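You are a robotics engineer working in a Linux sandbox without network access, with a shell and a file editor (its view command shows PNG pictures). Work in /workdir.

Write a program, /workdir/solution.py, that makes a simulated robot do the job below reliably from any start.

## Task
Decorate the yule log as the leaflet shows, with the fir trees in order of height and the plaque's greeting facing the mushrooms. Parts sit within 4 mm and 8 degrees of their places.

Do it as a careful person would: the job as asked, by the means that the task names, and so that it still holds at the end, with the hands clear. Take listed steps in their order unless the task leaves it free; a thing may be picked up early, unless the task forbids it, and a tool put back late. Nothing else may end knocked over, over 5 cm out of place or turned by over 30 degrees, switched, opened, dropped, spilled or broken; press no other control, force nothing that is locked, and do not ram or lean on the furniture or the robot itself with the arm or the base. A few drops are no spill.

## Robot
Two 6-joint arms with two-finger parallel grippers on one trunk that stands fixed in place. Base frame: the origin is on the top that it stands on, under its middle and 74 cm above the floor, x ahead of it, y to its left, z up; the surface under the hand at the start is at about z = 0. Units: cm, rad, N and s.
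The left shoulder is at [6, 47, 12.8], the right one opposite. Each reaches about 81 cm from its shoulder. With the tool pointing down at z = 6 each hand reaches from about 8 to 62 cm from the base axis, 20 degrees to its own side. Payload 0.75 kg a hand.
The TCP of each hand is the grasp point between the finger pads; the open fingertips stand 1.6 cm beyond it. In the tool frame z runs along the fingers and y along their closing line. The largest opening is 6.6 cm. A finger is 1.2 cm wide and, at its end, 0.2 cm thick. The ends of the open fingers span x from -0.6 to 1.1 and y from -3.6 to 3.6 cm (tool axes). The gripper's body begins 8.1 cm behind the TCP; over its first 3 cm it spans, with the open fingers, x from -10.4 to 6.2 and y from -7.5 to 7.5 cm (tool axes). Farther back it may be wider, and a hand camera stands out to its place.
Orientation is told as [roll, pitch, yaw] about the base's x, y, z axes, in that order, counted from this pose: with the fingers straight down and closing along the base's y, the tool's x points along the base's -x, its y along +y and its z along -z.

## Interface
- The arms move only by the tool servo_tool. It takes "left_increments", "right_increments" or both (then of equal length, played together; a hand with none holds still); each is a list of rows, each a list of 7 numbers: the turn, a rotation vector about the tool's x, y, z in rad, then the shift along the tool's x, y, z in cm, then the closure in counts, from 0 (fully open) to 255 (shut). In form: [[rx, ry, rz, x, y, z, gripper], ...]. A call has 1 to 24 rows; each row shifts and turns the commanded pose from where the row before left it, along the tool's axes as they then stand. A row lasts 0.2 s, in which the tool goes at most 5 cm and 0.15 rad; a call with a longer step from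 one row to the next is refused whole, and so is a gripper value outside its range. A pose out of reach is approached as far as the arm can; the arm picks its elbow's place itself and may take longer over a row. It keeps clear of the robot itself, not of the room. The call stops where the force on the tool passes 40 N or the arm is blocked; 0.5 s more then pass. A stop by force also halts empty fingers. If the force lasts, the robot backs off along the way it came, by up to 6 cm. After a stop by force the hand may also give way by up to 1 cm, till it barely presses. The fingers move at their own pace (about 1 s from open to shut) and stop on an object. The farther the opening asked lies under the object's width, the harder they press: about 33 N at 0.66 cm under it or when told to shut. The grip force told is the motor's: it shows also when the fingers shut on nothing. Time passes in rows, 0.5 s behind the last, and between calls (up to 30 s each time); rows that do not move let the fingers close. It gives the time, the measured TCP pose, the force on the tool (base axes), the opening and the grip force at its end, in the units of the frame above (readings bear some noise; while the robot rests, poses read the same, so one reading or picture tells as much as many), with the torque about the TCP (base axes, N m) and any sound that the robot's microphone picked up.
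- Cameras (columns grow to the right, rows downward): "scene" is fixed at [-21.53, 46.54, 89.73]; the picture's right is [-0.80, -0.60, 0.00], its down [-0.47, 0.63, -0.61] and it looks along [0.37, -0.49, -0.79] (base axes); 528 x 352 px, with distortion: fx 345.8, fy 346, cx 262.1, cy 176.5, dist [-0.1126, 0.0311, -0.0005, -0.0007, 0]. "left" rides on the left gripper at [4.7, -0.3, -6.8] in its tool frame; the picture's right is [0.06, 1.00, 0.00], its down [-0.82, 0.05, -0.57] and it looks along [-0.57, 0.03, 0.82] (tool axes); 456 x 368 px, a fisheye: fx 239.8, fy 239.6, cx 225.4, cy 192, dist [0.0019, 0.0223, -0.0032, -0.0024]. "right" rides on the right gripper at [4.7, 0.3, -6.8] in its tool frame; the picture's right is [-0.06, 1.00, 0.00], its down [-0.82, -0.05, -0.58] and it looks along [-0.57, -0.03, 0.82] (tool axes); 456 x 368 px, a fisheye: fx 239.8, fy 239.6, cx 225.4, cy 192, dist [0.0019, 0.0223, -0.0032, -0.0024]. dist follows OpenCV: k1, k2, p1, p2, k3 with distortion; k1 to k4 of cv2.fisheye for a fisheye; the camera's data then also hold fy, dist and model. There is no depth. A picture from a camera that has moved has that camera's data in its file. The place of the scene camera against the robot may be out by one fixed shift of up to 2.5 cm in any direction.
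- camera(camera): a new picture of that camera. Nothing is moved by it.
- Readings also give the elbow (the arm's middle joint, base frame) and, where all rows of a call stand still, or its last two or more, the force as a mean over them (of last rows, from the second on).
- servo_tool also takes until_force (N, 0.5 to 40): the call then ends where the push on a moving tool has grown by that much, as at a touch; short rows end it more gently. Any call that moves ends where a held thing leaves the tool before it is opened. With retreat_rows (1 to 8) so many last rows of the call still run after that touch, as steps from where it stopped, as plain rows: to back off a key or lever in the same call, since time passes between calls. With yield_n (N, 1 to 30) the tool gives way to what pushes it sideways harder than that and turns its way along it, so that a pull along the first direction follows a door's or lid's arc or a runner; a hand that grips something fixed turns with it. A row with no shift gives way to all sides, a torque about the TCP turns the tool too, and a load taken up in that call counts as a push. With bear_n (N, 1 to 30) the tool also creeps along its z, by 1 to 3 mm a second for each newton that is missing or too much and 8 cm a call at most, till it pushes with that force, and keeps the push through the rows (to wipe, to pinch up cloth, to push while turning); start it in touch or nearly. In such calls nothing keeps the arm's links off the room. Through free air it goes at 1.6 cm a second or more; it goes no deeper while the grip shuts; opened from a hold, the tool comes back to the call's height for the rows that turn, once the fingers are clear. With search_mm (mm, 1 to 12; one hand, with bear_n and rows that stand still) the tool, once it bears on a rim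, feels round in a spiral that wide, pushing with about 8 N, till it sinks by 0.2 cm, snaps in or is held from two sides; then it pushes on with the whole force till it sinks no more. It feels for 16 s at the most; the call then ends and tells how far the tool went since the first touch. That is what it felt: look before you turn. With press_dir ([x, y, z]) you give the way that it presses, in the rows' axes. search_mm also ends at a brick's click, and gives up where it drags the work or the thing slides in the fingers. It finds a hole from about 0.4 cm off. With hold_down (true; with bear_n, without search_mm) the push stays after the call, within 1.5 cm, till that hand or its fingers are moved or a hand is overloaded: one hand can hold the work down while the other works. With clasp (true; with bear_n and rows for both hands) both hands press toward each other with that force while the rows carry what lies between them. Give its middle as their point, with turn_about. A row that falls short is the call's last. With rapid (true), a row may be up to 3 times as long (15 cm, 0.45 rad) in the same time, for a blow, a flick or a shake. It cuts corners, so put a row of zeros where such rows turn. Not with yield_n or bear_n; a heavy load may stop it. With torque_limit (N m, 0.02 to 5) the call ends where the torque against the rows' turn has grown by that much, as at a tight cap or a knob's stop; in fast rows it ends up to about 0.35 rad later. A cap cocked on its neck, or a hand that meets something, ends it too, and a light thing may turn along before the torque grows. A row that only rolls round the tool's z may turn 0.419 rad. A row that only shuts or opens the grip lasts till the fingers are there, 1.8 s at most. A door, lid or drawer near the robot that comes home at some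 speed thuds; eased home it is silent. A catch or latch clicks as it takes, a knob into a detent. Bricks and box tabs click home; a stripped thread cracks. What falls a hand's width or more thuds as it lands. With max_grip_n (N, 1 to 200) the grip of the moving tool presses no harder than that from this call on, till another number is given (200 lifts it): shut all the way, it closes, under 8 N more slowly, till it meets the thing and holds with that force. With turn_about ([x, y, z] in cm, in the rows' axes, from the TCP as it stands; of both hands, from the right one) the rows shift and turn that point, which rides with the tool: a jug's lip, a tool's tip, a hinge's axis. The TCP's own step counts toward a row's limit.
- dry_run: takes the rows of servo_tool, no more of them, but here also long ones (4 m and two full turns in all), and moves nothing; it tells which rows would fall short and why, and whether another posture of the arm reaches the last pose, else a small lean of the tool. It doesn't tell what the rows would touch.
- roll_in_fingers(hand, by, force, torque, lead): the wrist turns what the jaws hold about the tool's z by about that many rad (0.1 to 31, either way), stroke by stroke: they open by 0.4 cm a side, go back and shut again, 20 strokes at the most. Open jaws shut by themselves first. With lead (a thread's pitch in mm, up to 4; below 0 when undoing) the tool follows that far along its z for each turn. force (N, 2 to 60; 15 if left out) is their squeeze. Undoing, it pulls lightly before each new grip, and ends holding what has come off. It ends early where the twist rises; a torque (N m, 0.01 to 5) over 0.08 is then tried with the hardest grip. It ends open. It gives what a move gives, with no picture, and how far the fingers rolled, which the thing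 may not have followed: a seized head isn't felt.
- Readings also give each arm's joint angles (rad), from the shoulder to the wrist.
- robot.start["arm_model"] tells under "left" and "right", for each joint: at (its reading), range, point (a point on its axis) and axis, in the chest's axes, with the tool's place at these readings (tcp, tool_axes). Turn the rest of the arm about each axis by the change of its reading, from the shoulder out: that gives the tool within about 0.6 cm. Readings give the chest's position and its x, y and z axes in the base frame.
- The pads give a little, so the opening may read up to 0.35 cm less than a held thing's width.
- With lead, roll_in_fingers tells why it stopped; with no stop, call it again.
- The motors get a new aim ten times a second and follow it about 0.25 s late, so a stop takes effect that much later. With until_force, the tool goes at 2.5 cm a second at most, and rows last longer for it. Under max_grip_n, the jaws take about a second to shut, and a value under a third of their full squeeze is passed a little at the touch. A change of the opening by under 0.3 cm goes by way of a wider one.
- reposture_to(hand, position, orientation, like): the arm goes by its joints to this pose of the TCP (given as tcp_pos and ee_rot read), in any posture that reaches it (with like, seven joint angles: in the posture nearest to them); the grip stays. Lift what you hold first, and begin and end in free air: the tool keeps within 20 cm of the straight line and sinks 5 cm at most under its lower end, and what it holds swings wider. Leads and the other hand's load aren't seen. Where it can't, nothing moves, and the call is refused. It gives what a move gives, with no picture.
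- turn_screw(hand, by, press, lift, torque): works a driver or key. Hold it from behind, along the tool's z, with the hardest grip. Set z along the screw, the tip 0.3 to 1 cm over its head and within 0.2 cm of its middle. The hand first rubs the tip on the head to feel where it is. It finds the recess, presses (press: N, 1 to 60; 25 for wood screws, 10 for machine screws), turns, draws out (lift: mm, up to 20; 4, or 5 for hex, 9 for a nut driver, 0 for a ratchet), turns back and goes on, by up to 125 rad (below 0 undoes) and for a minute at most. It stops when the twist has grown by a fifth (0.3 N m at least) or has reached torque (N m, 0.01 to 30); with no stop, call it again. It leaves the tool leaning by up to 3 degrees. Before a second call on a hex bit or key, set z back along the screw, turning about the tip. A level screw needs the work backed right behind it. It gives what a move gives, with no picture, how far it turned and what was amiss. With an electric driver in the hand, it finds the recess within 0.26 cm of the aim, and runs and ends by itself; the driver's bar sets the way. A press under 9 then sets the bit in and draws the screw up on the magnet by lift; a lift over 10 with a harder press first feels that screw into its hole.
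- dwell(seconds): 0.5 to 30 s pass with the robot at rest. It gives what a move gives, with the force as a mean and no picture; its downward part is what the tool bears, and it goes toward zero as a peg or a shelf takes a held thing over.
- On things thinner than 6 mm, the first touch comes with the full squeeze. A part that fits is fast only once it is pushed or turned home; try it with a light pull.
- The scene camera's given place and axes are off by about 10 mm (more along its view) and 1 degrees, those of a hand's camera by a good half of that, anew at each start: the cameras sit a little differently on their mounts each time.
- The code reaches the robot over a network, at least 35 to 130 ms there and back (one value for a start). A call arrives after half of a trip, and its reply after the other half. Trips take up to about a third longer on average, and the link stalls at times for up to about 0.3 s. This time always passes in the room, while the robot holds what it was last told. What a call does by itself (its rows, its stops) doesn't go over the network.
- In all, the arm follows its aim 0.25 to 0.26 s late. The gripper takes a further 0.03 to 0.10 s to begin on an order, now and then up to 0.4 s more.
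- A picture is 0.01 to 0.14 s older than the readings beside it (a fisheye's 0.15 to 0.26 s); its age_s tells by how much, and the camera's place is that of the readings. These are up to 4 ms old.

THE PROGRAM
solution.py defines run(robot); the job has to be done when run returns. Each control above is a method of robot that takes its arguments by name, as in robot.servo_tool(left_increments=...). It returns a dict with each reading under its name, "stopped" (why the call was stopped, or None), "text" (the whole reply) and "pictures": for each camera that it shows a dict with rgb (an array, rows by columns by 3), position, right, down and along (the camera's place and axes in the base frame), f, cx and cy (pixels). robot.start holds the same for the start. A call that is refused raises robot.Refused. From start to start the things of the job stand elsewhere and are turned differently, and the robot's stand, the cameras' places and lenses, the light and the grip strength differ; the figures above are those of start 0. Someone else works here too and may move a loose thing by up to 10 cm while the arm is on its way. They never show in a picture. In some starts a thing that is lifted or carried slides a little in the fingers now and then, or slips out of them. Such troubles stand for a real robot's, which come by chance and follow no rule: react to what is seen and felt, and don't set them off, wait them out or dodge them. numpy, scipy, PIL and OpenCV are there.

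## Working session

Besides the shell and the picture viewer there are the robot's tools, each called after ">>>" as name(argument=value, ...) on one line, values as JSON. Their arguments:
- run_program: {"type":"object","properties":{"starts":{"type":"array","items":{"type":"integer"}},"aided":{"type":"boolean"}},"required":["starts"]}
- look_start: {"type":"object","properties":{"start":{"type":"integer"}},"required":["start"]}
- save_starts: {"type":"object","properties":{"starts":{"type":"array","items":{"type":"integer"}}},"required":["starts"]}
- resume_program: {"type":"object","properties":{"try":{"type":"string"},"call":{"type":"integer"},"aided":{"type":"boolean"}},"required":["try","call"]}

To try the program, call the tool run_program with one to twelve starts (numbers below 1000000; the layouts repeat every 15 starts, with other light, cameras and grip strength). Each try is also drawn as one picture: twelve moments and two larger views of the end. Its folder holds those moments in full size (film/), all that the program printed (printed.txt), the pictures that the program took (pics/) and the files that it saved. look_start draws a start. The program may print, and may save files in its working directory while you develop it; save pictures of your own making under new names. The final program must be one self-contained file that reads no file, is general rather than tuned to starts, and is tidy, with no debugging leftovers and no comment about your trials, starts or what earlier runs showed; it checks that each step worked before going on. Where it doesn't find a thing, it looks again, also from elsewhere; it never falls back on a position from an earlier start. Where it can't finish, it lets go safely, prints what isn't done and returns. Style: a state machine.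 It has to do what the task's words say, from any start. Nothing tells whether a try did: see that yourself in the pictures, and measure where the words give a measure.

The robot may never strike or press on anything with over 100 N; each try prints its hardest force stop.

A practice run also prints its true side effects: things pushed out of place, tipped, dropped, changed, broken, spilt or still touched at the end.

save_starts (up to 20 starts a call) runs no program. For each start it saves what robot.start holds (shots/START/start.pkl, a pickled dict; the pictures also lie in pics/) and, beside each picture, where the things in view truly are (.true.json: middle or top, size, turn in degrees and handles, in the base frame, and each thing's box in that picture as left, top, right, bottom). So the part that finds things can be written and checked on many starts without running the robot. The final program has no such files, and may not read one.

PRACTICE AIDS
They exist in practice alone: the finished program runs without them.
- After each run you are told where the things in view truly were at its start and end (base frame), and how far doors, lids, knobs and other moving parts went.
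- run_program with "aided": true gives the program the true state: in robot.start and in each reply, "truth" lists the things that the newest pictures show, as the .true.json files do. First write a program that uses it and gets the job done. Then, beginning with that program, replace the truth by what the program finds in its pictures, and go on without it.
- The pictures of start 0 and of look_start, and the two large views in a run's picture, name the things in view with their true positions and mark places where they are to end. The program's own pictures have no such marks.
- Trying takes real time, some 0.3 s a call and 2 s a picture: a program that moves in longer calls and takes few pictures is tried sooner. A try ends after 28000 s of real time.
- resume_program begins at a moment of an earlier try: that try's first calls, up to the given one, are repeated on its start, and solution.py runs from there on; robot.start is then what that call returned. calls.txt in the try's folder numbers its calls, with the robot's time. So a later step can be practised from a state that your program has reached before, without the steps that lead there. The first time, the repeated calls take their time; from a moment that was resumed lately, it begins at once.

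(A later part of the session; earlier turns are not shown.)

```bash
cd /workdir && cat src/60_job.py
```

```text
# ---------------------------------------------------------------- the job

WIDE_VIEWS = [(18, 36, 28, -70, -10), (14, 22, 28, -90, -10), (17, 14, 25, 0, 5), (12, 28, 24, 0, -5)]
LOG_VIEWS = [(18, 8, 24, -90, -5), (19, -2, 24, -170, -5), (15, 4, 22, -10, 0), (18, 4, 19, -70, 22)]
SURVEY_SHIFTS = [(0, 0, 0, 0, 0), (2, 2, 1, 20, 0), (-1, 4, 2, 10, 5)]
SEARCH_PLACES = [(x, y, 2.0) for x in (6, 20, 33) for y in (-36, -20, 0, 20, 36)]
NUDGES = [(0, 0, 0), (0, 0, 0), (0.1, 0, 0), (-0.1, 0, 0), (0, 0.08, 0), (0, -0.08, 0), (0.2, 0, 0), (-0.2, 0, 0)]
MOST_TROUBLES, MOST_INSPECTIONS = 7, 3


class Job(Bench):
    """The state machine. Each state is a method that returns the next one; trouble leads to recover."""

    def __init__(self, robot):
        super().__init__(robot)
        self.pictures, self.sightings = [], []
        self.surveys, self.inspections, self.troubles = 0, 0, 0
        self.seat, self.part, self.moves, self.origin = None, None, [], None
        self.nudges, self.last_seen = [], np.array(SEARCH_PLACES[0])
        self.read_plaque = None

    def survey(self):
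        """Looks over the bench from high up, calibrates cameras and arms on the log, and finds all things."""
        wide, close = (np.add(views, SURVEY_SHIFTS[self.surveys]) for views in (WIDE_VIEWS, LOG_VIEWS))
        self.surveys += 1
        for hand in self.hands:
            hand.sweep(wide[0])
        for hand in self.hands:
            pictures = [hand.sweep(view) for view in (*wide[:2], *close, *wide[2:])]
            self.pictures += pictures
            if not any(picture.eye is hand.eye for picture, _ in self.sightings):
                hand.eye.calibrate(pictures)
            self.sightings += sight_log(pictures[2:-2])
        if all(sum(picture.eye is hand.eye for picture, _ in self.sightings) >= 3 for hand in self.hands):
            self.log.pose = calibrate(self.sightings)
            for picture in self.pictures:
                picture.refresh()
            self.mast.pose, self.leaflet = find_mast(self.pictures), find_leaflet(self.pictures, self.log)
            self.take_stock(self.pictures, KINDS)
        if self.surveys < len(SURVEY_SHIFTS) and (not self.leaflet or any(self.lacking(shape) > 0 for shape in KINDS)):
            return self.survey
        return self.choose if self.leaflet else self.finish

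    def choose(self):
        """Picks the next seat of the leaflet's current step, a part for it and the grips."""
        seats = next((seats for step in self.steps if (seats := [seat for seat in step if not seat.part])), None)
        if seats is None:
            return self.inspect
        if self.troubles > MOST_TROUBLES:
            return self.finish
        self.seat, self.part, self.moves = seats[0], None, []
        if self.lacking(self.seat.shape) > 0:
            return self.search
        parts = [part for part in self.loose if part.shape is self.seat.shape]
        if self.seat.shape is PLAQUE and self.read_plaque is not parts[0]:
            return self.read
        groups = [[part] for part in parts if not part.stands] + [[part for part in parts if part.stands]]
        for group in filter(None, groups):
            self.part, self.moves = self.plan(group, seats)
            if self.moves:
                self.seat = self.moves[-1].seat
                return self.fetch
        self.loose.remove(self.part)
        self.last_seen = self.part.middle
        raise Trouble(f"no grip brings the {self.seat.name} to its place")

    def search(self):
        """Looks for a missing part: first where it was last seen, then ever farther from there."""
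        shape, examined, headings = self.seat.shape, [], np.add((0, 120, 240), 40 * self.troubles)
        places = sorted(SEARCH_PLACES, key=lambda place: np.linalg.norm(place - self.last_seen))
        for place in (self.last_seen, *places):
            pictures = self.look_at(np.r_[place[:2], 2.0], headings, 10, 16)
            known = list(self.loose)
            self.take_stock(pictures, [shape])
            self.loose = [part for part in self.loose if part in known or not has_fallen(pictures, part, self.things(part))]
            for point in stray_patches(pictures, shape, self.things())[:6]:
                if self.lacking(shape) > 0 and all(np.linalg.norm(point - other) > 1.5 + shape.radius for other in examined):
                    examined.append(point)
                    self.loose += filter(None, [find_fallen(self.look_at(point, headings, 20, 9), shape, point, self.things())])
            if self.lacking(shape) <= 0:
                return self.choose
        self.troubles += 3
        raise Trouble(f"a {shape.kind} is nowhere to be seen")

    def read(self):
        """Finds out which face of the plaque bears the greeting."""
        plaque = next(part for part in self.loose if part.shape is PLAQUE)
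        headings = np.degrees(yaw_of(plaque.pose)) + np.array([90, -90]) + 25 * (self.troubles % 3 - 1) * bool(self.troubles)
        side = greeting_side(self.look_at(plaque.middle, headings, 35, 8), plaque, self.things(plaque))
        if side is None:
            self.loose.remove(plaque)
            self.last_seen = plaque.middle
            raise Trouble("the plaque's greeting cannot be made out")
        plaque.pose = plaque.pose @ flat_pose(0, 0, np.pi * (side > 0))
        self.read_plaque = plaque
        return self.choose

    def fetch(self):
        """Comes over the part, corrects by two pictures, grips it and lifts it clear."""
        move, part = self.moves[0], self.part
        hand, kind, stood = move.hand, kind_of(part), part.stands
        part.pose, self.last_seen = move.source, part.middle
        self.rest(self.other(hand))
        self.travel(hand, way_to(part, part.pose, move.grip)[0])
        hand.set_gap(kind.open_gap)
        self.loose.remove(part)
        for stage in (1, 2):
            picture = hand.look()
            if stage == 1:
                part.pose = slid([picture], part, 1.25, 0.25, others=self.things())[0]
            pivot, spread = (part.pose, IN_VIEW) if stood else (pose(part.middle), LYING_IN_VIEW)
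            fit = fit_either(picture, part, self.things(), pivot, spread, spread)
            if not fit.confirmed(0.7):
                raise Trouble(f"the {part.shape.kind} is not where it was")
            part.pose = upright(fit.pose, fit.pose[2, 3]) if stood else fit.pose
            hand.settle(way_to(part, part.pose, move.grip)[stage])
        if part.shape is PLATE and not stood:
            hand.set_gap(0)
            part.pose = raised(part.pose)
            hand.go(part.pose @ move.grip, step=0.5, free=False)
        hand.grasp(part, self.things(), JUST_GRIPPED if stood else PICKED_UP)
        self.origin = hand, part.pose
        hand.go(shifted(hand.pose, (kind.depth + 1.2) * UP), step=0.7)
        self.nudges = list(NUDGES)
        if self.seat.anchor is TABLE:
            return self.lay_down
        if kind.half and (len(self.moves) > 1 or not stood):
            return self.show
        return self.hand_over if len(self.moves) > 1 else self.carry

    def lay_down(self):
        """Puts the part on the table; a stem that is let go nearly upright rights itself."""
        move = self.moves[0]
        tool = move.target @ move.grip
        self.travel(move.hand, shifted(tool, LOOK_HEIGHT * UP))
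        move.hand.settle(shifted(tool, 0.6 * UP))
        move.hand.go(shifted(tool, -0.15 * UP), step=0.25, free=False)
        return self.release

    def show(self):
        """Holds a flat part up for the other hand's camera: only its face tells whether it has turned in the fingers."""
        hand, shape = self.moves[0].hand, self.part.shape
        viewer = self.other(hand)
        views = [grip((0, 0, shape.height / 2), 45, heading) @ pose((0, 0, -13)) for heading in (90, -90)]
        _, at, view = min(((*self.meeting(shape, hand, viewer, inverse(hand.load.pose), view, self.things()), view)
                           for view in views), key=lambda option: option[0])
        if at is not None:
            self.travel(hand, hand.putting(at))
            viewer.set_gap(FULL_GAP)
            self.travel(viewer, at @ view)
            hand.see_face(viewer.look(), self.things())
            self.rest(viewer)
        return self.hand_over if len(self.moves) > 1 else self.carry

    def hand_over(self):
        """Passes the part to the other hand, in the air."""
        giver, taker = (move.hand for move in self.moves)
        kind, taken = KINDS[self.part.shape], self.moves[1].grip
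        self.travel(giver, giver.putting(self.moves[0].target))
        giver.see_load(giver.look(), self.things())
        part = giver.carried()
        others = self.things() + body_of(giver.chain, giver.q, giver.gap)
        taker.set_gap(kind.open_gap)
        self.travel(taker, part.pose @ taken @ DRAWN_BACK)
        for back in (1.5, 0.0):
            fit = Fit(taker.look(), part, (0.6, 0.4, 0.3, 0.015, 0.01, 0.015), (14, 10, 6, 4, 3, 2), others,
                      plain=True)
            if not fit.holds(10, 0.5):
                raise Trouble("the part is not seen in the other hand")
            part.pose = fit.pose
            taker.settle(part.pose @ taken @ pose((0, 0, -back)))
        taker.grasp(part, others)
        giver.let_go(kind.open_gap)
        giver.go(giver.pose @ DRAWN_BACK, step=1.5)
        self.moves.pop(0)
        self.rest(giver)
        return self.carry

    def carry(self):
        """Brings the part to just above its seat."""
        move, seat = self.moves[0], self.seat
        hand, kind = move.hand, KINDS[seat.shape]
        seat.local = seat.local @ flat_pose(0, 0, yaw_of(move.target) - yaw_of(seat.pose))
        entering = kind.entering(move.grip)
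        for _ in range(3):
            aim = seat.pose
            self.travel(hand, hand.putting(shifted(aim, seat.aside) @ entering, kind.depth + HOVER))
            self.aim_at_seat(hand)
            if np.linalg.norm(move.target[:2, 3] - aim[:2, 3]) < 1.5:
                break
        hand.go(hand.putting(move.target @ entering, kind.depth + 1.0), step=0.6)
        return self.insert

    def aim_at_seat(self, hand):
        picture = hand.look()
        hand.see_load(picture, self.things())
        target = self.see_seat(picture, self.seat, [hand.carried()])
        if target is None:
            raise Trouble(f"the {self.seat.anchor.shape.kind} is not where it was")
        self.moves[0].target = target

    def insert(self):
        """Lowers the part into its seat; where it is held up, lifts it, looks and tries again."""
        move, seat = self.moves[0], self.seat
        hand, kind = move.hand, KINDS[seat.shape]
        entering = kind.entering(move.grip)
        hand.go(hand.putting(move.target @ entering, kind.depth + 0.6), step=0.4)
        self.aim_at_seat(hand)
        target = shifted(move.target, hand.pose[:3, :3] @ self.nudges.pop(0) * (1, 1, 0) - 0.05 * seat.aside)
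        hand.poise(target @ entering, kind.depth + 0.25)
        sunk = kind.depth - 0.6
        if not kind.half or hand.lower(target @ entering, sunk) < 0.33:
            if kind.half:
                for inward, lean in ((-0.1, 1.0), (-0.17, 0.4), (-0.2, 0.0)):
                    hand.go(hand.putting(target @ kind.entering(move.grip, inward, lean), sunk), step=0.2, free=False)
                target = target @ kind.entering(move.grip, -0.05, 0.0)
            if hand.lower(target, -0.3) < 0.58:
                return self.release
        if not self.nudges:
            raise Trouble(f"the {seat.name} does not go in")
        if kind.half and len(self.nudges) % 3 == 1:
            hand.go(hand.putting(move.target @ entering, kind.depth + HOVER), step=0.6)
            return self.show
        return self.insert

    def release(self):
        """Lets go of the part and rises clear of it."""
        hand, seat = self.moves[0].hand, self.seat
        hand.let_go(KINDS[seat.shape].loose_gap)
        self.part.pose, seat.part = seat.pose, self.part
        if seat not in self.seats:
            self.loose.append(self.part)
            self.troubles += 1
        hand.draw_off(LOOK_HEIGHT * UP)
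        return self.verify if seat in self.seats else self.choose

    def verify(self):
        """Sees that the part sits in its place; in doubt it looks from elsewhere."""
        if not self.sits(self.seat, [self.moves[0].hand.look()]):
            self.recheck(self.seat)
        self.troubles, self.shunned = 0, []
        return self.choose

    def sits(self, seat, pictures):
        """Whether the pictures, each counted by how much of a placed part it should show, have it in its place."""
        vote, middle = 0, (0, 0, seat.shape.height / 2)
        for picture in pictures:
            if (place := self.see_seat(picture, seat)) is not None:
                part, others = Thing(seat.shape, place), self.things(seat.part)
                fit = fit_either(picture, part, others, part.pose, IN_PLACE, OUT_OF_PLACE)
                off = inverse(part.pose) @ fit.pose
                good = fit.confirmed(0.8) and np.linalg.norm(apply(off, middle) - middle) < 0.36 and lean_of(off) < 0.105
                vote += fit.expected if good else -fit.expected
        return vote >= 10

    def recheck(self, seat):
        if not self.sits(seat, self.look_at(seat.part.middle, (0, 70, -70), 25, 9)):
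            self.last_seen, seat.part = seat.part.middle, None
            raise Trouble(f"the {seat.name} does not sit in its place")

    def inspect(self):
        """Looks the finished log over."""
        self.inspections += 1
        if self.inspections > MOST_INSPECTIONS:
            return self.finish
        pictures = [picture for y in (7, -7) for picture in
                    self.look_at(apply(self.log.pose, (-1, y, 5)), [np.degrees(yaw_of(self.log.pose)) - 6 * y], 20, 15)]
        covered = [seat for seat in self.seats if seat.shape is STEM]
        for seat in self.seats:
            if seat not in covered and not self.sits(seat, pictures):
                self.recheck(seat)
        return self.finish

    def recover(self):
        """After trouble: frees the hands and draws them back, so that the step can begin anew."""
        self.troubles += 1
        if self.troubles > MOST_TROUBLES:
            return self.finish
        if self.moves:
            move = self.moves[0]
            self.shunned.append((move.hand, (move.target if move.hand.load else move.source) @ move.grip))
            self.moves = []
        self.free_hands()
        return self.choose if self.leaflet else self.survey

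    def free_hands(self):
        for hand in self.hands:
            if hand.load and not hand.holds():
                self.last_seen, hand.load = hand.carried().middle, None
        for hand in sorted(self.hands, key=lambda hand: bool(hand.load)):
            if hand.load:
                self.set_down(hand)
            hand.let_go(min(hand.gap + 1.0, FULL_GAP))
            if self.other(hand).load and self.other(hand).carried().distance(hand.pose[:3, 3]) < LOOK_HEIGHT:
                hand.draw_off(-LOOK_HEIGHT * hand.pose[:3, 2])
            elif hand.pose[2, 3] < 14:
                hand.back_off()
            self.rest(hand)

    def set_down(self, hand):
        """Puts the held part back where it was taken from, or else on a free spot of the table."""
        part = hand.carried()
        depth = KINDS[part.shape].depth
        planner = Planner(hand.chain, self.things(), hand.gap + 1)
        spots = [flat_pose(*point[:2], yaw_of(part.pose)) for point in self.free_spots(part, part.shape.radius + 2)]
        for spot in ([self.origin[1]] if self.origin[0] is hand else []) + spots:
            if planner.stance(hand.putting(spot), hand.putting(spot, LOOK_HEIGHT)) < np.inf:
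                if part.middle[2] < 14:
                    hand.draw_off((depth + 1) * UP)
                self.travel(hand, hand.putting(spot, depth + HOVER))
                hand.poise(spot, depth + 0.3)
                hand.lower(spot, -0.2)
                self.loose.append(Thing(part.shape, spot))
                return

    def finish(self):
        """Leaves the hands empty and clear, and says what is not done."""
        for _ in range(2):
            with contextlib.suppress(Trouble):
                self.free_hands()
                break
        undone = [seat.name for seat in self.seats if not seat.part]
        print("Not done: " + ", ".join(undone) if undone else "The yule log is decorated.")
        return None


def run(robot):
    job = Job(robot)
    state = job.survey
    while state:
        try:
            state = state()
        except (Trouble, robot.Refused) as trouble:
            print(f"{state.__name__}: {trouble}")
            state = None if state == job.finish else job.recover
```

```bash
cd /workdir && diff -r dev/src_before_capflip src
```

```text
diff -r dev/src_before_capflip/15_shapes.py src/15_shapes.py
175a176
> CAP_RIM = 0.5 * UP
diff -r dev/src_before_capflip/37_fallen.py src/37_fallen.py
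53a54,65
> def shows_socket(pictures, cap, others):
>     """Whether a cap lies on its back: its outline is much the same then, but its upper face has the dark socket."""
>     ring = np.c_[np.cos(ROUND), np.sin(ROUND), 0 * ROUND][::3]
>     face = cap.middle + CAP.height / 2 * UP
>     spots = face + np.vstack([0 * UP, 0.25 * ring, 0.5 * ring])[:, None]
>     vote = 0
>     for picture in (picture for picture in pictures if picture.sees(face[None], others)[0]):
>         inner, outer = (np.median(sample(picture.rgb[..., 0], picture.project(spots + r * ring)), axis=1) for r in (0.3, 0.9))
>         vote += 1 if np.any(inner < 0.7 * outer) else -1
>     return vote > 0
> 
> 
73a86,92
> def has_fallen(pictures, part, others):
>     """Whether a part that was taken for standing is in truth a stem on its side or a cap on its back."""
>     if part.shape is STEM:
>         return lean_of(best_outline(pictures, STEM, part.middle, others)) > 0.6
>     return part.shape is CAP and shows_socket(pictures, part, others)
> 
> 
87a107,108
>         if shape is CAP and abs(part.pose[2, 2]) > 0.75:
>             part.pose = pose(apply(part.pose, CAP_RIM), (0, np.pi * shows_socket(pictures, part, others), 0)) @ pose(-CAP_RIM)
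diff -r dev/src_before_capflip/40_planning.py src/40_planning.py
165c165
< # A round part that lies is taken at a slant, so that the hand can tilt it upright.
---
> # A round part that lies is taken at a slant, so that the hand can tilt it upright; a cap on its back takes both hands.
168a169
>          CAP: Kind(grips(CAP_RIM, (-140, -38, -30, 30, 38, 134, 142), best=0), ROUND[::3], 3.4, SOCKET_DEPTH),
diff -r dev/src_before_capflip/50_bench.py src/50_bench.py
172a173,175
>         aloft = pose(11 * UP)
>         if shape is CAP:
>             aloft = pose(23 * UP) @ inverse(link_pose(0 * UP, -given[:3, 2] - taken[:3, 2]))
174c177
<             at = flat_pose(x, y, yaw, 11.0)
---
>             at = flat_pose(x, y, yaw) @ aloft
185c188,191
<         skin = np.vstack([PALM_SKIN, *(apply(finger.pose, finger.shape.skin(0.8)) for finger in fingers_of(np.eye(4), 1.5))])
---
>         if not kind.half and kind is not LYING[CAP]:
>             return None
>         gap = kind.width + 0.9
>         skin = np.vstack([PALM_SKIN, *(apply(finger.pose, finger.shape.skin(0.8)) for finger in fingers_of(np.eye(4), gap))])
192c198
<                     apart = min(thing.distance(points).min() for thing in (Thing(PALM, given), *fingers_of(given, 1.5)))
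---
>                     apart = min(thing.distance(points).min() for thing in (Thing(PALM, given), *fingers_of(given, gap)))
226c232
<         if kind_of(part) is KINDS[shape]:
---
>         if kind_of(part) is KINDS[shape] or shape is CAP:
diff -r dev/src_before_capflip/60_job.py src/60_job.py
77,79c77
<             for stem in [part for part in self.loose if part.shape is STEM and part not in known]:
<                 if lean_of(best_outline(pictures, STEM, stem.middle, self.things(stem))) > 0.6:
<                     self.loose.remove(stem)
---
>             self.loose = [part for part in self.loose if part in known or not has_fallen(pictures, part, self.things(part))]
```

>>> resume_program(try="038_start2", call=546, aided=true)

```text
start 2: the program ran to its end; ended at 1617 s after 127 calls; force stops 0; side effects: none; picture: runs/043_start2/film.png
truly, at the start (base frame, cm): chocolate end plate middle [17.2, 30.7, 4.6], turned -84.0 degrees; chocolate end plate middle [17.8, 25.2, 4.6], turned -84.0 degrees; greeting plaque middle [18.5, 19.7, 2.7], turned 6.0 degrees; tall fir tree middle [25.6, -36.2, 4.8], turned 69.0 degrees; medium fir tree middle [23.3, -42.3, 4.3], turned 69.0 degrees; small fir tree middle [28.0, -30.0, 3.9], turned 69.0 degrees; mushroom stem middle [1.1, 22.3, 1.7], turned 116.0 degrees; mushroom cap middle [11.6, -22.5, 0.9], turned 89.0 degrees; mushroom stem middle [4.9, 28.8, 1.7], turned 110.0 degrees; mushroom cap middle [10.2, -31.1, 0.9], turned 109.0 degrees; mushroom stem middle [1.7, 11.7, 1.7], turned 85.0 degrees; mushroom cap middle [4.2, -31.7, 0.9], turned 69.0 degrees; yule log leaflet middle [36.8, 0.6, 14.5], turned -91.0 degrees; yule log middle [16.5, -2.2, 3.8], turned -90.0 degrees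; chocolate rack middle [17.8, 25.2, 0.9], turned -84.0 degrees; tree block middle [25.6, -36.2, 1.5], turned -111.0 degrees
truly, at the end (base frame, cm): chocolate end plate middle [17.2, 30.7, 4.6], turned -84.0 degrees; chocolate end plate middle [17.8, 25.2, 4.6], turned -84.0 degrees; greeting plaque middle [18.5, 19.7, 2.7], turned 6.0 degrees; tall fir tree middle [19.1, 7.1, 9.4], turned 5.0 degrees; medium fir tree middle [13.6, -38.6, 1.6], turned 37.0 degrees; small fir tree middle [19.1, -2.5, 8.5], turned -130.0 degrees; mushroom stem middle [11.5, 6.3, 2.5], turned 34.0 degrees; mushroom cap middle [11.6, -22.6, 0.9], turned 90.0 degrees; mushroom stem middle [11.2, 0.2, 2.5], turned -105.0 degrees; mushroom cap middle [11.6, -10.8, 4.3], turned 17.0 degrees; mushroom stem middle [11.6, -10.8, 2.5], turned 104.0 degrees; mushroom cap middle [4.2, -31.7, 0.9], turned 69.0 degrees; yule log middle [16.5, -2.3, 3.8], turned -90.0 degrees; chocolate rack middle [17.8, 25.2, 0.9], turned -84.0 degrees; yule log leaflet middle [36.8, 0.6, 14.5], turned -91.0 degrees; tree block middle [25.8, -36.2, 1.5], turned -110.0 degrees
carry the left arm was stopped: out of reach
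```

```bash
cd /workdir && ls runs/043_start2 && cat runs/043_start2/printed.txt | tail -40 && tail -5 runs/043_start2/calls.txt
```

```text
calls.txt
film
film.png
log.pkl
pics
printed.txt
solution.py
trace.txt
carry the left arm was stopped: out of reach
669 1611.1 s servo_tool
670 1612.9 s servo_tool
671 1613.9 s servo_tool
672 1616.6 s servo_tool
673 1616.7 s camera
```

View /workdir/runs/043_start2/film.png

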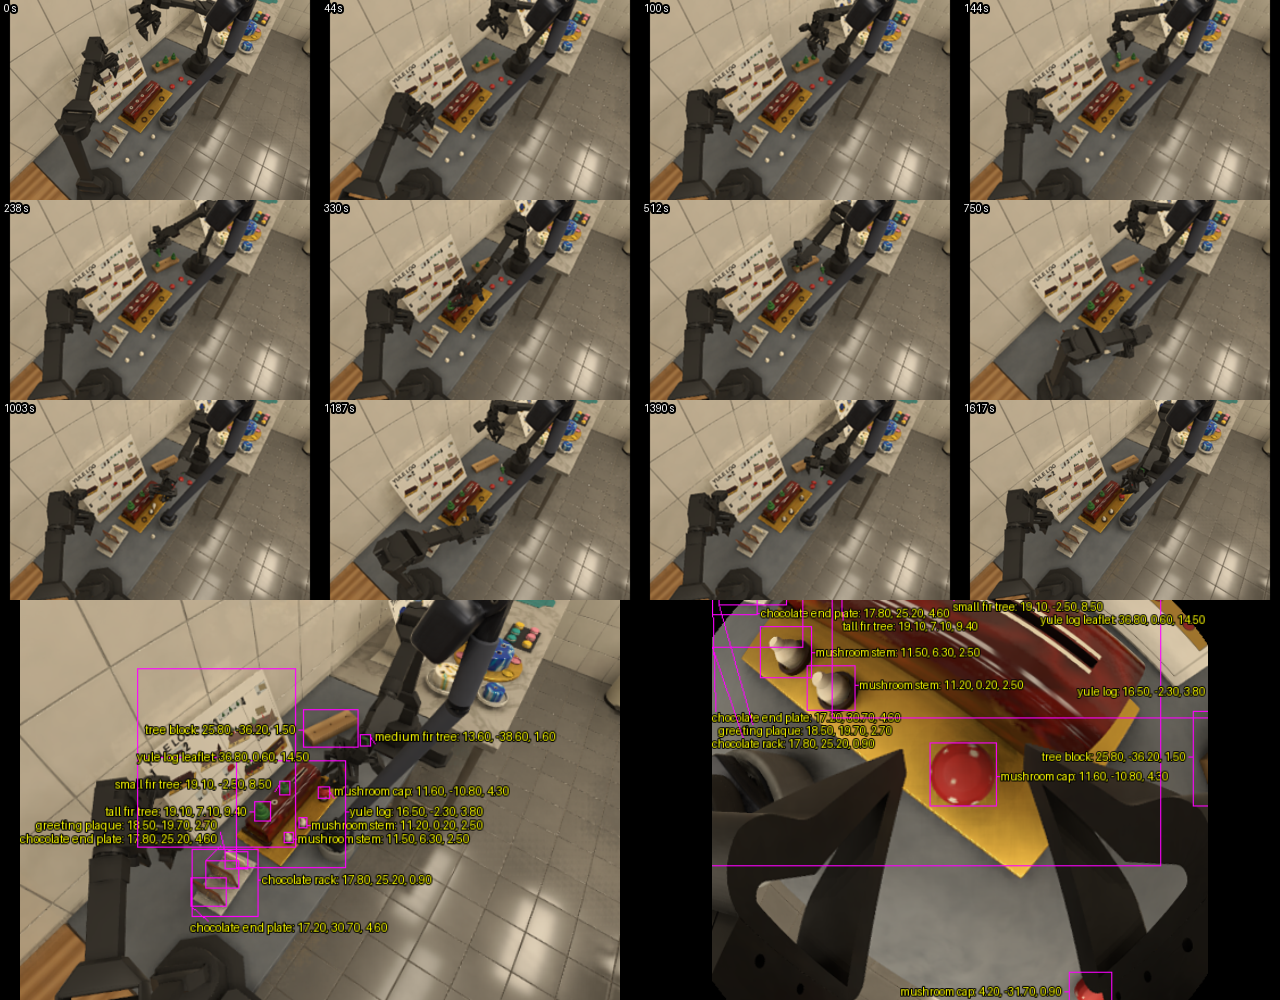

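```bash
cd /workdir && cat dev/tr.sh && cut -c1-200 runs/043_start2/trace.txt | head -70
```

```text
#!/bin/sh
grep -E "^(FALL|FOUND|PLAN|## |  !!)" /workdir/runs/$1/trace.txt | sed 's/array(//g; s/np.float64//g; s/mushroom //; s/ fir tree//; s/ end plate//; s/  */ /g; s/## TROUBLE/#/' | grep -v "injected" | grep -v "^PLAN.*lean 0 " | sed 's/\] \(left\|right\|tall\|medium\|small\|middle\) .*/]/' | cut -c1-120 | head -${2:-40}
== choose  cpu 0 t 0
== search left cap cpu 0 t 0
  move right 7 by [-1.6  -2.54  7.73] miss mm [1.18 1.02 3.65] deg 0.7
  pic 0 right tcp [  8.5  -24.91  19.28] gap 6.61
  move right 12 by [ 3.84 -2.39 -0.34] miss mm [-1.58  0.41  0.94] deg 0.7
  pic 1 right tcp [ 12.19 -27.44  19.05] gap 6.61
  move right 8 by [ 0.99  3.96 -0.1 ] miss mm [ 0.12 -0.75  0.65] deg 0.3
  pic 2 right tcp [ 13.31 -23.71  19.04] gap 6.61
    fit cap 21/25 mm [-1.58  3.48 -0.29] deg [-0.    0.    0.11]
    fit cap 14/14 mm [-0.57  0.55 -0.05] deg [ 0.   -0.   -0.09]
    fit cap 14/25 mm [-1.59 -0.79  0.14] deg [ 0.   -0.    0.01]
    fit cap 23/24 mm [ 1.26  0.44 -0.18] deg [-0.   -0.   -0.08]
    fit cap 20/25 mm [ 0.58  3.28 -0.09] deg [ 0.   -0.   -0.05]
    fit cap 21/21 mm [ 0.67  1.31 -0.22] deg [ 0.   -0.    0.04]
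  move right 20 by [-5.52 -1.96 -7.9 ] miss mm [1.78 0.51 0.87] deg 0.5
  pic 3 right tcp [  8.   -25.65  11.22] gap 6.61
  move right 15 by [ 4.54 -2.77 -0.07] miss mm [0.39 1.03 0.23] deg 0.9
  pic 4 right tcp [ 12.56 -28.44  11.15] gap 6.61
  move right 7 by [ 0.99  4.59 -0.01] miss mm [-1.55 -0.48 -0.39] deg 0.4
  pic 5 right tcp [ 13.54 -24.01  11.13] gap 6.61
    fit cap 23/27 mm [ 1.1  -0.55 -1.19] deg [-1.07  1.24  2.59]
    fit cap 24/26 mm [ 1.32 -0.47 -1.53] deg [0.55 1.04 1.42]
    fit cap 23/27 mm [ 1.12 -0.53 -1.19] deg [-1.05  1.18  2.54]
    fit cap 24/26 mm [ 1.24 -0.53 -1.61] deg [0.44 1.05 1.46]
    fit cap 23/27 mm [ 0.07 -0.19  0.02] deg [-0.06  0.06  0.  ]
    fit cap 25/27 mm [-1.54  0.16  1.29] deg [ 0.3   0.59 -0.  ]
    fit cap 28/28 mm [-1.53  0.18  1.33] deg [ 0.16  0.65 -0.16]
    fit cap 26/28 mm [-1.52  0.12  1.31] deg [ 0.09  0.83 -0.15]
    fit cap 28/28 mm [-1.54  0.16  1.37] deg [ 0.18  0.63 -0.13]
    fit cap 27/28 mm [0.06 0.03 0.1 ] deg [0.02 0.01 0.02]
    fit cap 22/27 mm [-0.1   0.25 -0.5 ] deg [-0.05 -0.25 -0.78]
    fit cap 24/27 mm [-0.14  0.17 -0.43] deg [-0.07  0.02 -0.45]
    fit cap 23/27 mm [-0.12  0.28 -0.53] deg [ 0.08 -0.2  -0.72]
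    fit cap 24/27 mm [-0.13  0.17 -0.39] deg [-0.07 -0.08 -0.46]
    fit cap 24/27 mm [0.19 0.03 0.05] deg [ 0.22 -0.07  0.01]
    fit cap 24/27 mm [ 0.95 -0.42  0.16] deg [-0.02  0.1   0.17]
    fit cap 24/27 mm [ 0.97 -0.39  0.11] deg [0.07 0.08 0.08]
    fit cap 24/27 mm [ 0.92 -0.39  0.13] deg [-0.06  0.11  0.21]
    fit cap 24/27 mm [ 0.96 -0.4   0.11] deg [0.07 0.09 0.08]
    fit cap 26/27 mm [-0.1   0.   -0.09] deg [-0.01  0.01  0.01]
    fit cap 27/27 mm [-0.07  0.06 -0.09] deg [0.01 0.01 0.02]
    fit cap 26/27 mm [-0.09  0.02 -0.1 ] deg [-0.    0.01 -0.  ]
    fit cap 27/27 mm [-0.07  0.07 -0.09] deg [0.   0.01 0.01]
    fit cap 22/26 mm [-0.06 -0.03 -0.1 ] deg [ 0.04 -0.04 -0.12]
    fit cap 24/27 mm [-0.09 -0.13 -0.06] deg [ 0.    0.   -0.02]
    fit cap 22/26 mm [-0.06 -0.03 -0.11] deg [ 0.04 -0.04 -0.12]
    fit cap 24/27 mm [-0.08 -0.12 -0.06] deg [-0.01  0.   -0.02]
    fit cap 24/27 mm [ 0.01 -0.34 -0.02] deg [-0.2   0.08  0.01]
    fit cap 25/27 mm [ 0.04 -0.04  0.08] deg [-0.01  0.    0.02]
    fit cap 22/26 mm [0.16 0.05 0.05] deg [ 0.11 -0.04  0.02]
    fit cap 24/27 mm [ 1.28 -0.9  -1.42] deg [-1.5   1.13  2.44]
    fit cap 25/27 mm [ 1.54 -0.68 -1.89] deg [-1.48  0.76  1.4 ]
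    fit cap 24/27 mm [ 1.17 -0.75 -1.31] deg [-2.13  1.06  2.46]
    fit cap 25/27 mm [ 1.55 -0.69 -1.95] deg [-1.48  0.75  1.37]
    fit cap 25/27 mm [0.21 0.04 0.08] deg [-0.06 -0.05  0.01]
    fit cap 22/25 mm [-1.64  0.2   1.42] deg [0.19 0.69 0.  ]
    fit cap 25/25 mm [-1.68  0.24  1.4 ] deg [0.21 0.54 0.08]
    fit cap 22/25 mm [-1.67  0.19  1.42] deg [0.25 0.67 0.03]
    fit cap 25/25 mm [-1.7   0.23  1.38] deg [0.21 0.49 0.06]
    fit cap 22/26 mm [-0.07  0.13  0.2 ] deg [ 0.   -0.01 -0.02]
    fit cap 27/28 mm [-0.16  0.35 -0.33] deg [-0.59 -0.09 -0.42]
    fit cap 27/28 mm [-0.2   0.33 -0.32] deg [-0.26  0.02 -0.07]
    fit cap 27/28 mm [-0.15  0.34 -0.33] deg [-0.53 -0.03 -0.43]
    fit cap 27/28 mm [-0.21  0.33 -0.32] deg [-0.3  -0.03 -0.11]
    fit cap 26/28 mm [-0.03  0.05  0.08] deg [-0.06  0.11  0.01]
    fit cap 22/26 mm [ 0.9  -0.35  0.16] deg [-0.16 -0.06 -0.01]
    fit cap 23/26 mm [ 0.87 -0.43  0.09] deg [-0.07 -0.04 -0.02]
    fit cap 23/26 mm [ 0.86 -0.37  0.16] deg [-0.19 -0.06  0.01]
    fit cap 23/26 mm [ 0.86 -0.47  0.1 ] deg [-0.07 -0.05 -0.02]
    fit cap 22/26 mm [-0.08 -0.02 -0.21] deg [ 0.03 -0.02  0.01]
```

```bash
cd /workdir && cat src/20_arm.py src/45_hands.py
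```

```text
# ---------------------------------------------------------------- the arms

JOINTS, BENDS = [0, 1, 3, 4, 5, 6], [1, 2, 4]
FULL_GAP = 6.6
ROW_SHIFT, ROW_TURN, ROWS_PER_CALL = 4.0, 0.13, 24
JOINT_STEP = 0.6e-3


class Chain:
    """Kinematics of one arm, with its calibration: six joint offsets and three sags."""

    def __init__(self, start, name):
        model = start["arm_model"][name]
        chest = np.array(start["chest position"])
        self.home = np.array(model["at"])[JOINTS]
        self.limits = np.array(model["range"])[JOINTS]
        self.points = np.array(model["point"])[JOINTS] + chest
        self.axes = unit(np.array(model["axis"])[JOINTS])
        self.tool = pose(chest + model["tcp"], Rotation.from_matrix(np.transpose(model["tool_axes"])).as_rotvec())
        self.side, self.calibration = np.sign(self.points[0, 1]), np.zeros(9)
        self.screws = np.zeros((6, 4, 4))
        self.screws[:, :3, :3] = np.cross(np.eye(3), self.axes[:, None])
        self.screws[:, :3, 3] = np.cross(self.points, self.axes)

    def frames(self, q):
        """The tool's pose, and each joint's axis and point, at the joint angles q."""
        turns = (q - self.home)[:, None, None]
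        links = np.eye(4) + np.sin(turns) * self.screws + (1 - np.cos(turns)) * self.screws @ self.screws
        links = np.array(list(itertools.accumulate(links, np.dot)))
        axes, points = ((links[:, :3, :3] @ vectors[..., None])[..., 0] for vectors in (self.axes, self.points))
        return links[5] @ self.tool, axes, points + links[:, :3, 3]

    def read_pose(self, q):
        return self.frames(q)[0]

    def burdens(self, q):
        """The moments, in kg m, of the arm's weight about the shoulder, the elbow and the wrist."""
        T, axes, points = self.frames(q)
        masses = ((0.8, points[2]), (0.6, points[4]), (1.0, T[:3, 3] - 12 * T[:3, 2]))
        levers = np.array([sum(mass * (at - points[joint]) for mass, at in masses[k:]) for k, joint in enumerate(BENDS)])
        return (axes[BENDS, 0] * levers[:, 1] - axes[BENDS, 1] * levers[:, 0]) / 100

    def errors(self, q, calibration=None):
        """How far the joints truly stand from their readings q."""
        calibration = self.calibration if calibration is None else calibration
        out = calibration[:6].copy()
        out[BENDS] -= calibration[6:] * self.burdens(q)
        return out

    def true_pose(self, q, calibration=None):
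        return self.read_pose(q + self.errors(q, calibration))

    def solve(self, goal, q):
        """Joint angles near q that read as the goal, or None."""
        q = np.array(q, float)
        weight = np.array([1, 1, 1, 20, 20, 20.0])
        for _ in range(40):
            T, axes, points = self.frames(q)
            miss = weight * np.r_[goal[:3, 3] - T[:3, 3], cv2.Rodrigues(goal[:3, :3] @ T[:3, :3].T)[0].ravel()]
            if np.abs(miss).max() < 1e-3:
                return q
            J = np.hstack([np.cross(axes, T[:3, 3] - points), axes]).T * weight[:, None]
            step = np.linalg.solve(J.T @ J + 0.05 * np.eye(6), J.T @ miss)
            q += step * min(1.0, 0.4 / np.abs(step).max())
        return None

    def solve_true(self, goal, q):
        """Joint readings near q at which the tool truly is at the goal, or None."""
        true = self.solve(goal, q)
        return None if true is None else true - self.errors(true - self.calibration[:6])

    def posture(self, goal):
        """Joint readings for the goal with the elbow up and the wrist bent down, or None."""
        wrist = goal[:3, 3] - 20 * goal[:3, 2] - self.points[1]
        if np.linalg.norm(wrist) > 61:
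            return None
        home = self.points[4] - self.points[1]
        waist = self.home[0] + self.axes[0, 2] * wrap(np.arctan2(wrist[1], wrist[0]) - np.arctan2(home[1], home[0]))
        q = np.array([waist, 0.0, 1.7, 0.0, 1.3, 0.0])
        T, axes, _ = self.frames(q)
        q[5] = np.arctan2(np.cross(T[:3, 1], goal[:3, 1]) @ axes[5], T[:3, 1] @ goal[:3, 1])
        q = self.solve_true(goal, q)
        if q is None:
            return None
        q[5] = wrap(q[5])
        return q if self.allows(q) and q[4] > 0.3 else None

    def viewpoint(self, x, y, z, heading, tilt):
        """A pose given for the left arm, mirrored for the right one."""
        return tool_pose((x, y * self.side, z), heading * self.side, tilt)

    def allows(self, q, margin=0.06):
        return bool(np.all(q > self.limits[:, 0] + margin) and np.all(q < self.limits[:, 1] - margin) and q[2] > 0.38)


class Friction:
    """By how much each joint's aim must lead it: a bias, and a lag in the way that it moves. A Kalman filter."""

    LAG = np.array([1.8, 16.5, 6.0, 2.3, 4.0, 2.0]) * 1e-3
    SPREAD = np.array([(4, 6, 4, 4, 4, 4), (0.5, 3, 1.5, 0.7, 1, 0.7)]).T * 1e-3
    DRIFT = np.array([(1.5, 1.5, 1.5, 4, 3, 3), (0, 0.3, 0, 0, 0, 0)]).T * 1e-3
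    NOISE = 2.5e-3

    def __init__(self, chain):
        self.chain = chain
        self.state = np.c_[np.zeros(6), self.LAG]
        self.doubt = np.square(self.SPREAD)[:, None] * np.eye(2)

    def aim(self, q, way):
        """The aim that brings the joints to q, each moving in its way (1 or -1), or lets them rest there (0)."""
        aim = q + self.state[:, 0] + way * self.state[:, 1]
        aim[1] += (0.026 - 0.009 * way[1]) * (self.chain.burdens(q)[0] + 0.7)
        return aim

    def learn(self, way, shortfall, travel):
        self.doubt += travel * np.square(self.DRIFT)[:, None] * np.eye(2)
        surprise = np.clip(shortfall, -self.LAG - 8e-3, self.LAG + 8e-3)
        for joint in np.flatnonzero(way):
            shows = np.array([1, way[joint]])
            gain = self.doubt[joint] @ shows / (shows @ self.doubt[joint] @ shows + self.NOISE ** 2)
            self.state[joint] += gain * surprise[joint]
            self.doubt[joint] -= np.outer(gain, shows @ self.doubt[joint])


class Arm:
    """Moves one arm to true poses, making up for the friction and softness of its joints."""

    def __init__(self, robot, name):
        self.robot, self.name = robot, name
        self.chain = Chain(robot.start, name)
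        self.friction = Friction(self.chain)
        self.q = self.chain.home.copy()
        self.take(robot.start)
        self.aim = self.q.copy()
        self.closure = 0

    def take(self, reply):
        read = pose(reply[self.name + "_tcp_pos"], Rotation.from_euler("xyz", reply[self.name + "_ee_rot"]).as_rotvec())
        angles = np.array(reply[self.name + "_joint angles"])[JOINTS]
        q = self.chain.solve(read @ TOOL_DOWN, angles)
        self.q = angles if q is None else q
        self.gap = reply[self.name + "_finger_gap"]

    @property
    def pose(self):
        return self.chain.true_pose(self.q)

    def line(self, goal, end=None, start=None, step=ROW_SHIFT):
        """Joint readings along a straight line to the goal; end is its posture where that is far off."""
        q = self.q if start is None else start
        end = self.chain.solve_true(goal, q) if end is None else end
        if end is None or not self.chain.allows(end, 0.02):
            return None
        first, origin = q, self.chain.true_pose(q)[:3, 3]
        count = int(np.ceil(max(np.linalg.norm(goal[:3, 3] - origin) / step, np.abs(end - q).max() / 0.2, 1)))
        path = []
        for share in np.arange(1, count) / count:
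            T = self.chain.true_pose(first + share * (end - first))
            T[:3, 3] = origin + share * (goal[:3, 3] - origin)
            q = self.chain.solve_true(T, first + share * (end - first))
            if q is None or not self.chain.allows(q, 0.02):
                return None
            path.append(q)
        return path + [end]

    def rows(self, aims):
        """Rows of servo_tool that lead from the present aim through the given ones."""
        rows, last = [], self.aim
        for aim in aims:
            for pieces in range(1, 40):
                poses = [self.chain.read_pose(last + (aim - last) * k / pieces) for k in range(pieces + 1)]
                steps = np.array([to_twist(inverse(a) @ b) for a, b in zip(poses, poses[1:])])
                if (np.linalg.norm(steps[:, :3], axis=1).max() < 4.9
                        and np.linalg.norm(steps[:, 3:], axis=1).max() < ROW_TURN):
                    break
            rows += [[*map(float, s[3:]), *map(float, s[:3]), self.closure] for s in steps]
            last = aim
        return rows

    def send(self, aims, **options):
        rows = self.rows(aims)
        for k in range(0, len(rows), ROWS_PER_CALL):
            reply = self.robot.servo_tool(**{self.name + "_increments": rows[k:k + ROWS_PER_CALL]}, **options)
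            self.take(reply)
            if reply["stopped"] or "out of reach" in reply["text"]:
                self.aim, self.friction = self.q.copy(), Friction(self.chain)
                raise Trouble(f"the {self.name} arm was stopped: {reply['stopped'] or 'out of reach'}")
        self.aim = aims[-1]

    def follow(self, path, free=True):
        """Goes through the joint readings of a path. In free air the joints' friction is learnt from it.

        The aims first take up the friction, and let go of it at the end, so that the arm does not creep on.
        """
        ways, way, last, start = [], np.zeros(6), self.q, self.q
        for q in path:
            moves = np.abs(q - last) > JOINT_STEP
            way, last = np.where(moves, np.sign(q - last), way), np.where(moves, q, last)
            ways.append(way)
        aims = [self.friction.aim(q, way) for q, way in zip(path, ways)]
        self.send([self.friction.aim(start, 0.7 * ways[0]), *aims, *3 * aims[-1:], self.friction.aim(path[-1], 0 * way)])
        if not free:
            return
        if np.linalg.norm(self.chain.read_pose(path[-1])[:3, 3] - self.chain.read_pose(self.q)[:3, 3]) > 2.2:
            raise Trouble(f"the {self.name} arm fell short")
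        self.friction.learn(way, path[-1] - self.q, np.abs(self.q - start).max())

    def go(self, goal, step=ROW_SHIFT, free=True):
        path = self.line(goal, step=step)
        if path is None:
            raise Trouble(f"the {self.name} arm cannot reach its goal")
        self.follow(path, free)

    def draw_off(self, by):
        """Shifts the tool by that much, or by as much of it as the arm reaches."""
        for share in (1.0, 0.6, 0.3):
            if path := self.line(shifted(self.pose, share * by), step=0.8):
                return self.follow(path)

    def settle(self, goal, within=0.12, tries=4):
        """Goes to the goal and corrects until the readings are that near to it."""
        for _ in range(tries):
            miss = to_twist(inverse(goal) @ self.pose)
            if np.linalg.norm(miss[:3]) < within and np.linalg.norm(miss[3:]) < 0.012 + within / 20:
                return
            self.go(goal, step=2.0)

    def set_gap(self, gap, **options):
        self.closure = int(round(255 * np.clip(1 - gap / FULL_GAP, 0, 1)))
        self.send([self.aim], **options)


# ---------------------------------------------------------------- hands

JUST_GRIPPED = variances((0.15, 0.06, 0.15, 0.01, 0.012, 0.01))
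PICKED_UP = variances((0.25, 0.06, 0.25, 0.02, 0.06, 0.02))
HELD_FAST = variances((0.02, 0.03, 0.02, 0.005, 0.002, 0.005))
MAY_HAVE_SLID, SLIDE = variances((0.1, 0.02, 0.1, 0.005, 0.02, 0.005)), 0.45


def camera_pose(data):
    axes = np.transpose([data["right"], data["down"], data["along"]])
    return pose(data["position"], Rotation.from_matrix(axes).as_rotvec())


class Hand(Arm):
    """An arm with its camera and the part that it holds."""

    def __init__(self, robot, name):
        super().__init__(robot, name)
        self.eye = Eye(name, self.chain)
        self.load, self.doubt = None, JUST_GRIPPED
        self.tool_from_camera = inverse(camera_pose(robot.start["pictures"][name])) @ self.chain.read_pose(self.q)

    def look(self):
        data = self.robot.camera(camera=self.name)["pictures"][self.name]
        q = self.chain.solve(camera_pose(data) @ self.tool_from_camera, self.q)
        self.q = self.q if q is None else q
        return Picture(data, self.eye, self.q, self.gap)

    def sweep(self, view):
        """Goes straight to a viewpoint high above everything, and looks."""
        goal = self.chain.viewpoint(*view)
        if self.pose[0, 3] > 24:
            self.go(shifted(self.pose, (-7, 0, np.clip(27 - self.pose[2, 3], 0, 4))))
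        path = self.line(goal, self.chain.posture(goal))
        if path:
            self.follow(path)
        return self.look()

    def back_off(self):
        """Rises clear; near its own base or the mast it first steps away, as the robot may refuse any other move."""
        planner = Planner(self.chain, [], self.gap)
        points = apply(self.chain.read_pose(self.q), planner.hand)
        for zone, margin in planner.zones:
            nearest = points[zone.distance(points).argmin()]
            step = 0.8 * unit((nearest - zone.pose[:3, 3]) * (1, 1, 0)) + 1.5 * UP
            if zone.distance(nearest) < margin + 1.5 and (path := self.line(shifted(self.pose, step))):
                self.send([self.friction.aim(path[-1], np.sign(path[-1] - self.q))])
        self.draw_off(LOOK_HEIGHT * UP)

    def carried(self):
        return Thing(self.load.shape, self.pose @ self.load.pose)

    def putting(self, target, height=0.0):
        """The tool's pose that has the held part that high over the target."""
        return shifted(target, height * UP) @ inverse(self.load.pose)

    def poise(self, target, height):
        """Brings the held part exactly over the target, coming down to that height as it does."""
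        for _ in range(6):
            miss = self.carried().pose[:3, 3] - target[:3, 3]
            if np.hypot(*miss[:2]) < 0.05 and miss[2] < height + 0.13:
                return
            self.go(self.putting(target, max(height, miss[2] - 0.25)))

    def lower(self, target, end):
        """Lowers the held part in small steps to that height over the target, and tells how far above it it stays."""
        start = self.carried().pose[2, 3] - target[2, 3]
        for height in np.linspace(start, end, int((start - end) / 0.4) + 2)[1:]:
            self.go(self.putting(target, height), step=0.25, free=False)
            reached = self.carried().pose[2, 3] - target[2, 3]
            if reached > height + 0.45:
                break
        return reached - end

    def see_load(self, picture, others):
        """Finds anew how the held part lies between the fingers; it may have slid down."""
        if not self.holds():
            raise Trouble(f"the {self.load.shape.kind} has left the fingers")
        self.doubt = self.doubt + HELD_FAST
        down = SLIDE * np.r_[picture.tool[2, :3] * (1, 0, 1), 0, 0, 0]
        fit = fit_either(picture, self.carried(), others, picture.tool @ pose(CONTACT),
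                         self.doubt, self.doubt + MAY_HAVE_SLID + np.outer(down, down))
        if fit.holds(10, 0.45):
            self.load.pose, self.doubt = inverse(picture.tool) @ fit.pose, fit.doubt

    def see_face(self, picture, others):
        """Takes up how a held flat part lies in its own plane, from a picture of the other hand's camera."""
        pivot, others = self.pose @ pose(CONTACT), [*others, *body_of(self.chain, self.q, self.gap)]
        local = inverse(pivot) @ self.carried().pose
        fit = max((Fit(picture, Thing(self.load.shape, pivot @ pose(turn=(0, turn, 0)) @ local),
                       (0.5, 0.2, 0.5, 0.015, 0.1, 0.015), (14, 10, 6, 4, 3, 2), others, pivot, plain=plain)
                   for turn in np.radians([0, -8, 8, -16, 16]) for plain in (False, True)), key=Fit.cover)
        if fit.confirmed(0.7):
            twist = to_twist(inverse(pivot) @ fit.pose @ inverse(local)) * (1, 0, 1, 0, 1, 0)
            self.load.pose, self.doubt = pose(CONTACT) @ from_twist(twist) @ local, JUST_GRIPPED

    def holds(self):
        return self.gap > 0.45 * KINDS[self.load.shape].width

    def grasp(self, part, others, doubt=JUST_GRIPPED):
        held = inverse(self.pose) @ part.pose
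        self.set_gap(0)
        if abs(self.gap - KINDS[part.shape].width + 0.13) > 0.3:
            raise Trouble(f"the {part.shape.kind} is not between the fingers")
        self.load = Thing(part.shape, shifted(held, (0, -apply(held, (0, 0, part.shape.height / 2))[1], 0)))
        self.doubt = doubt
        self.see_load(self.look(), others)

    def let_go(self, gap):
        """Stops pressing, then opens the fingers."""
        self.follow([self.q], free=False)
        self.load = None
        self.set_gap(gap)
```

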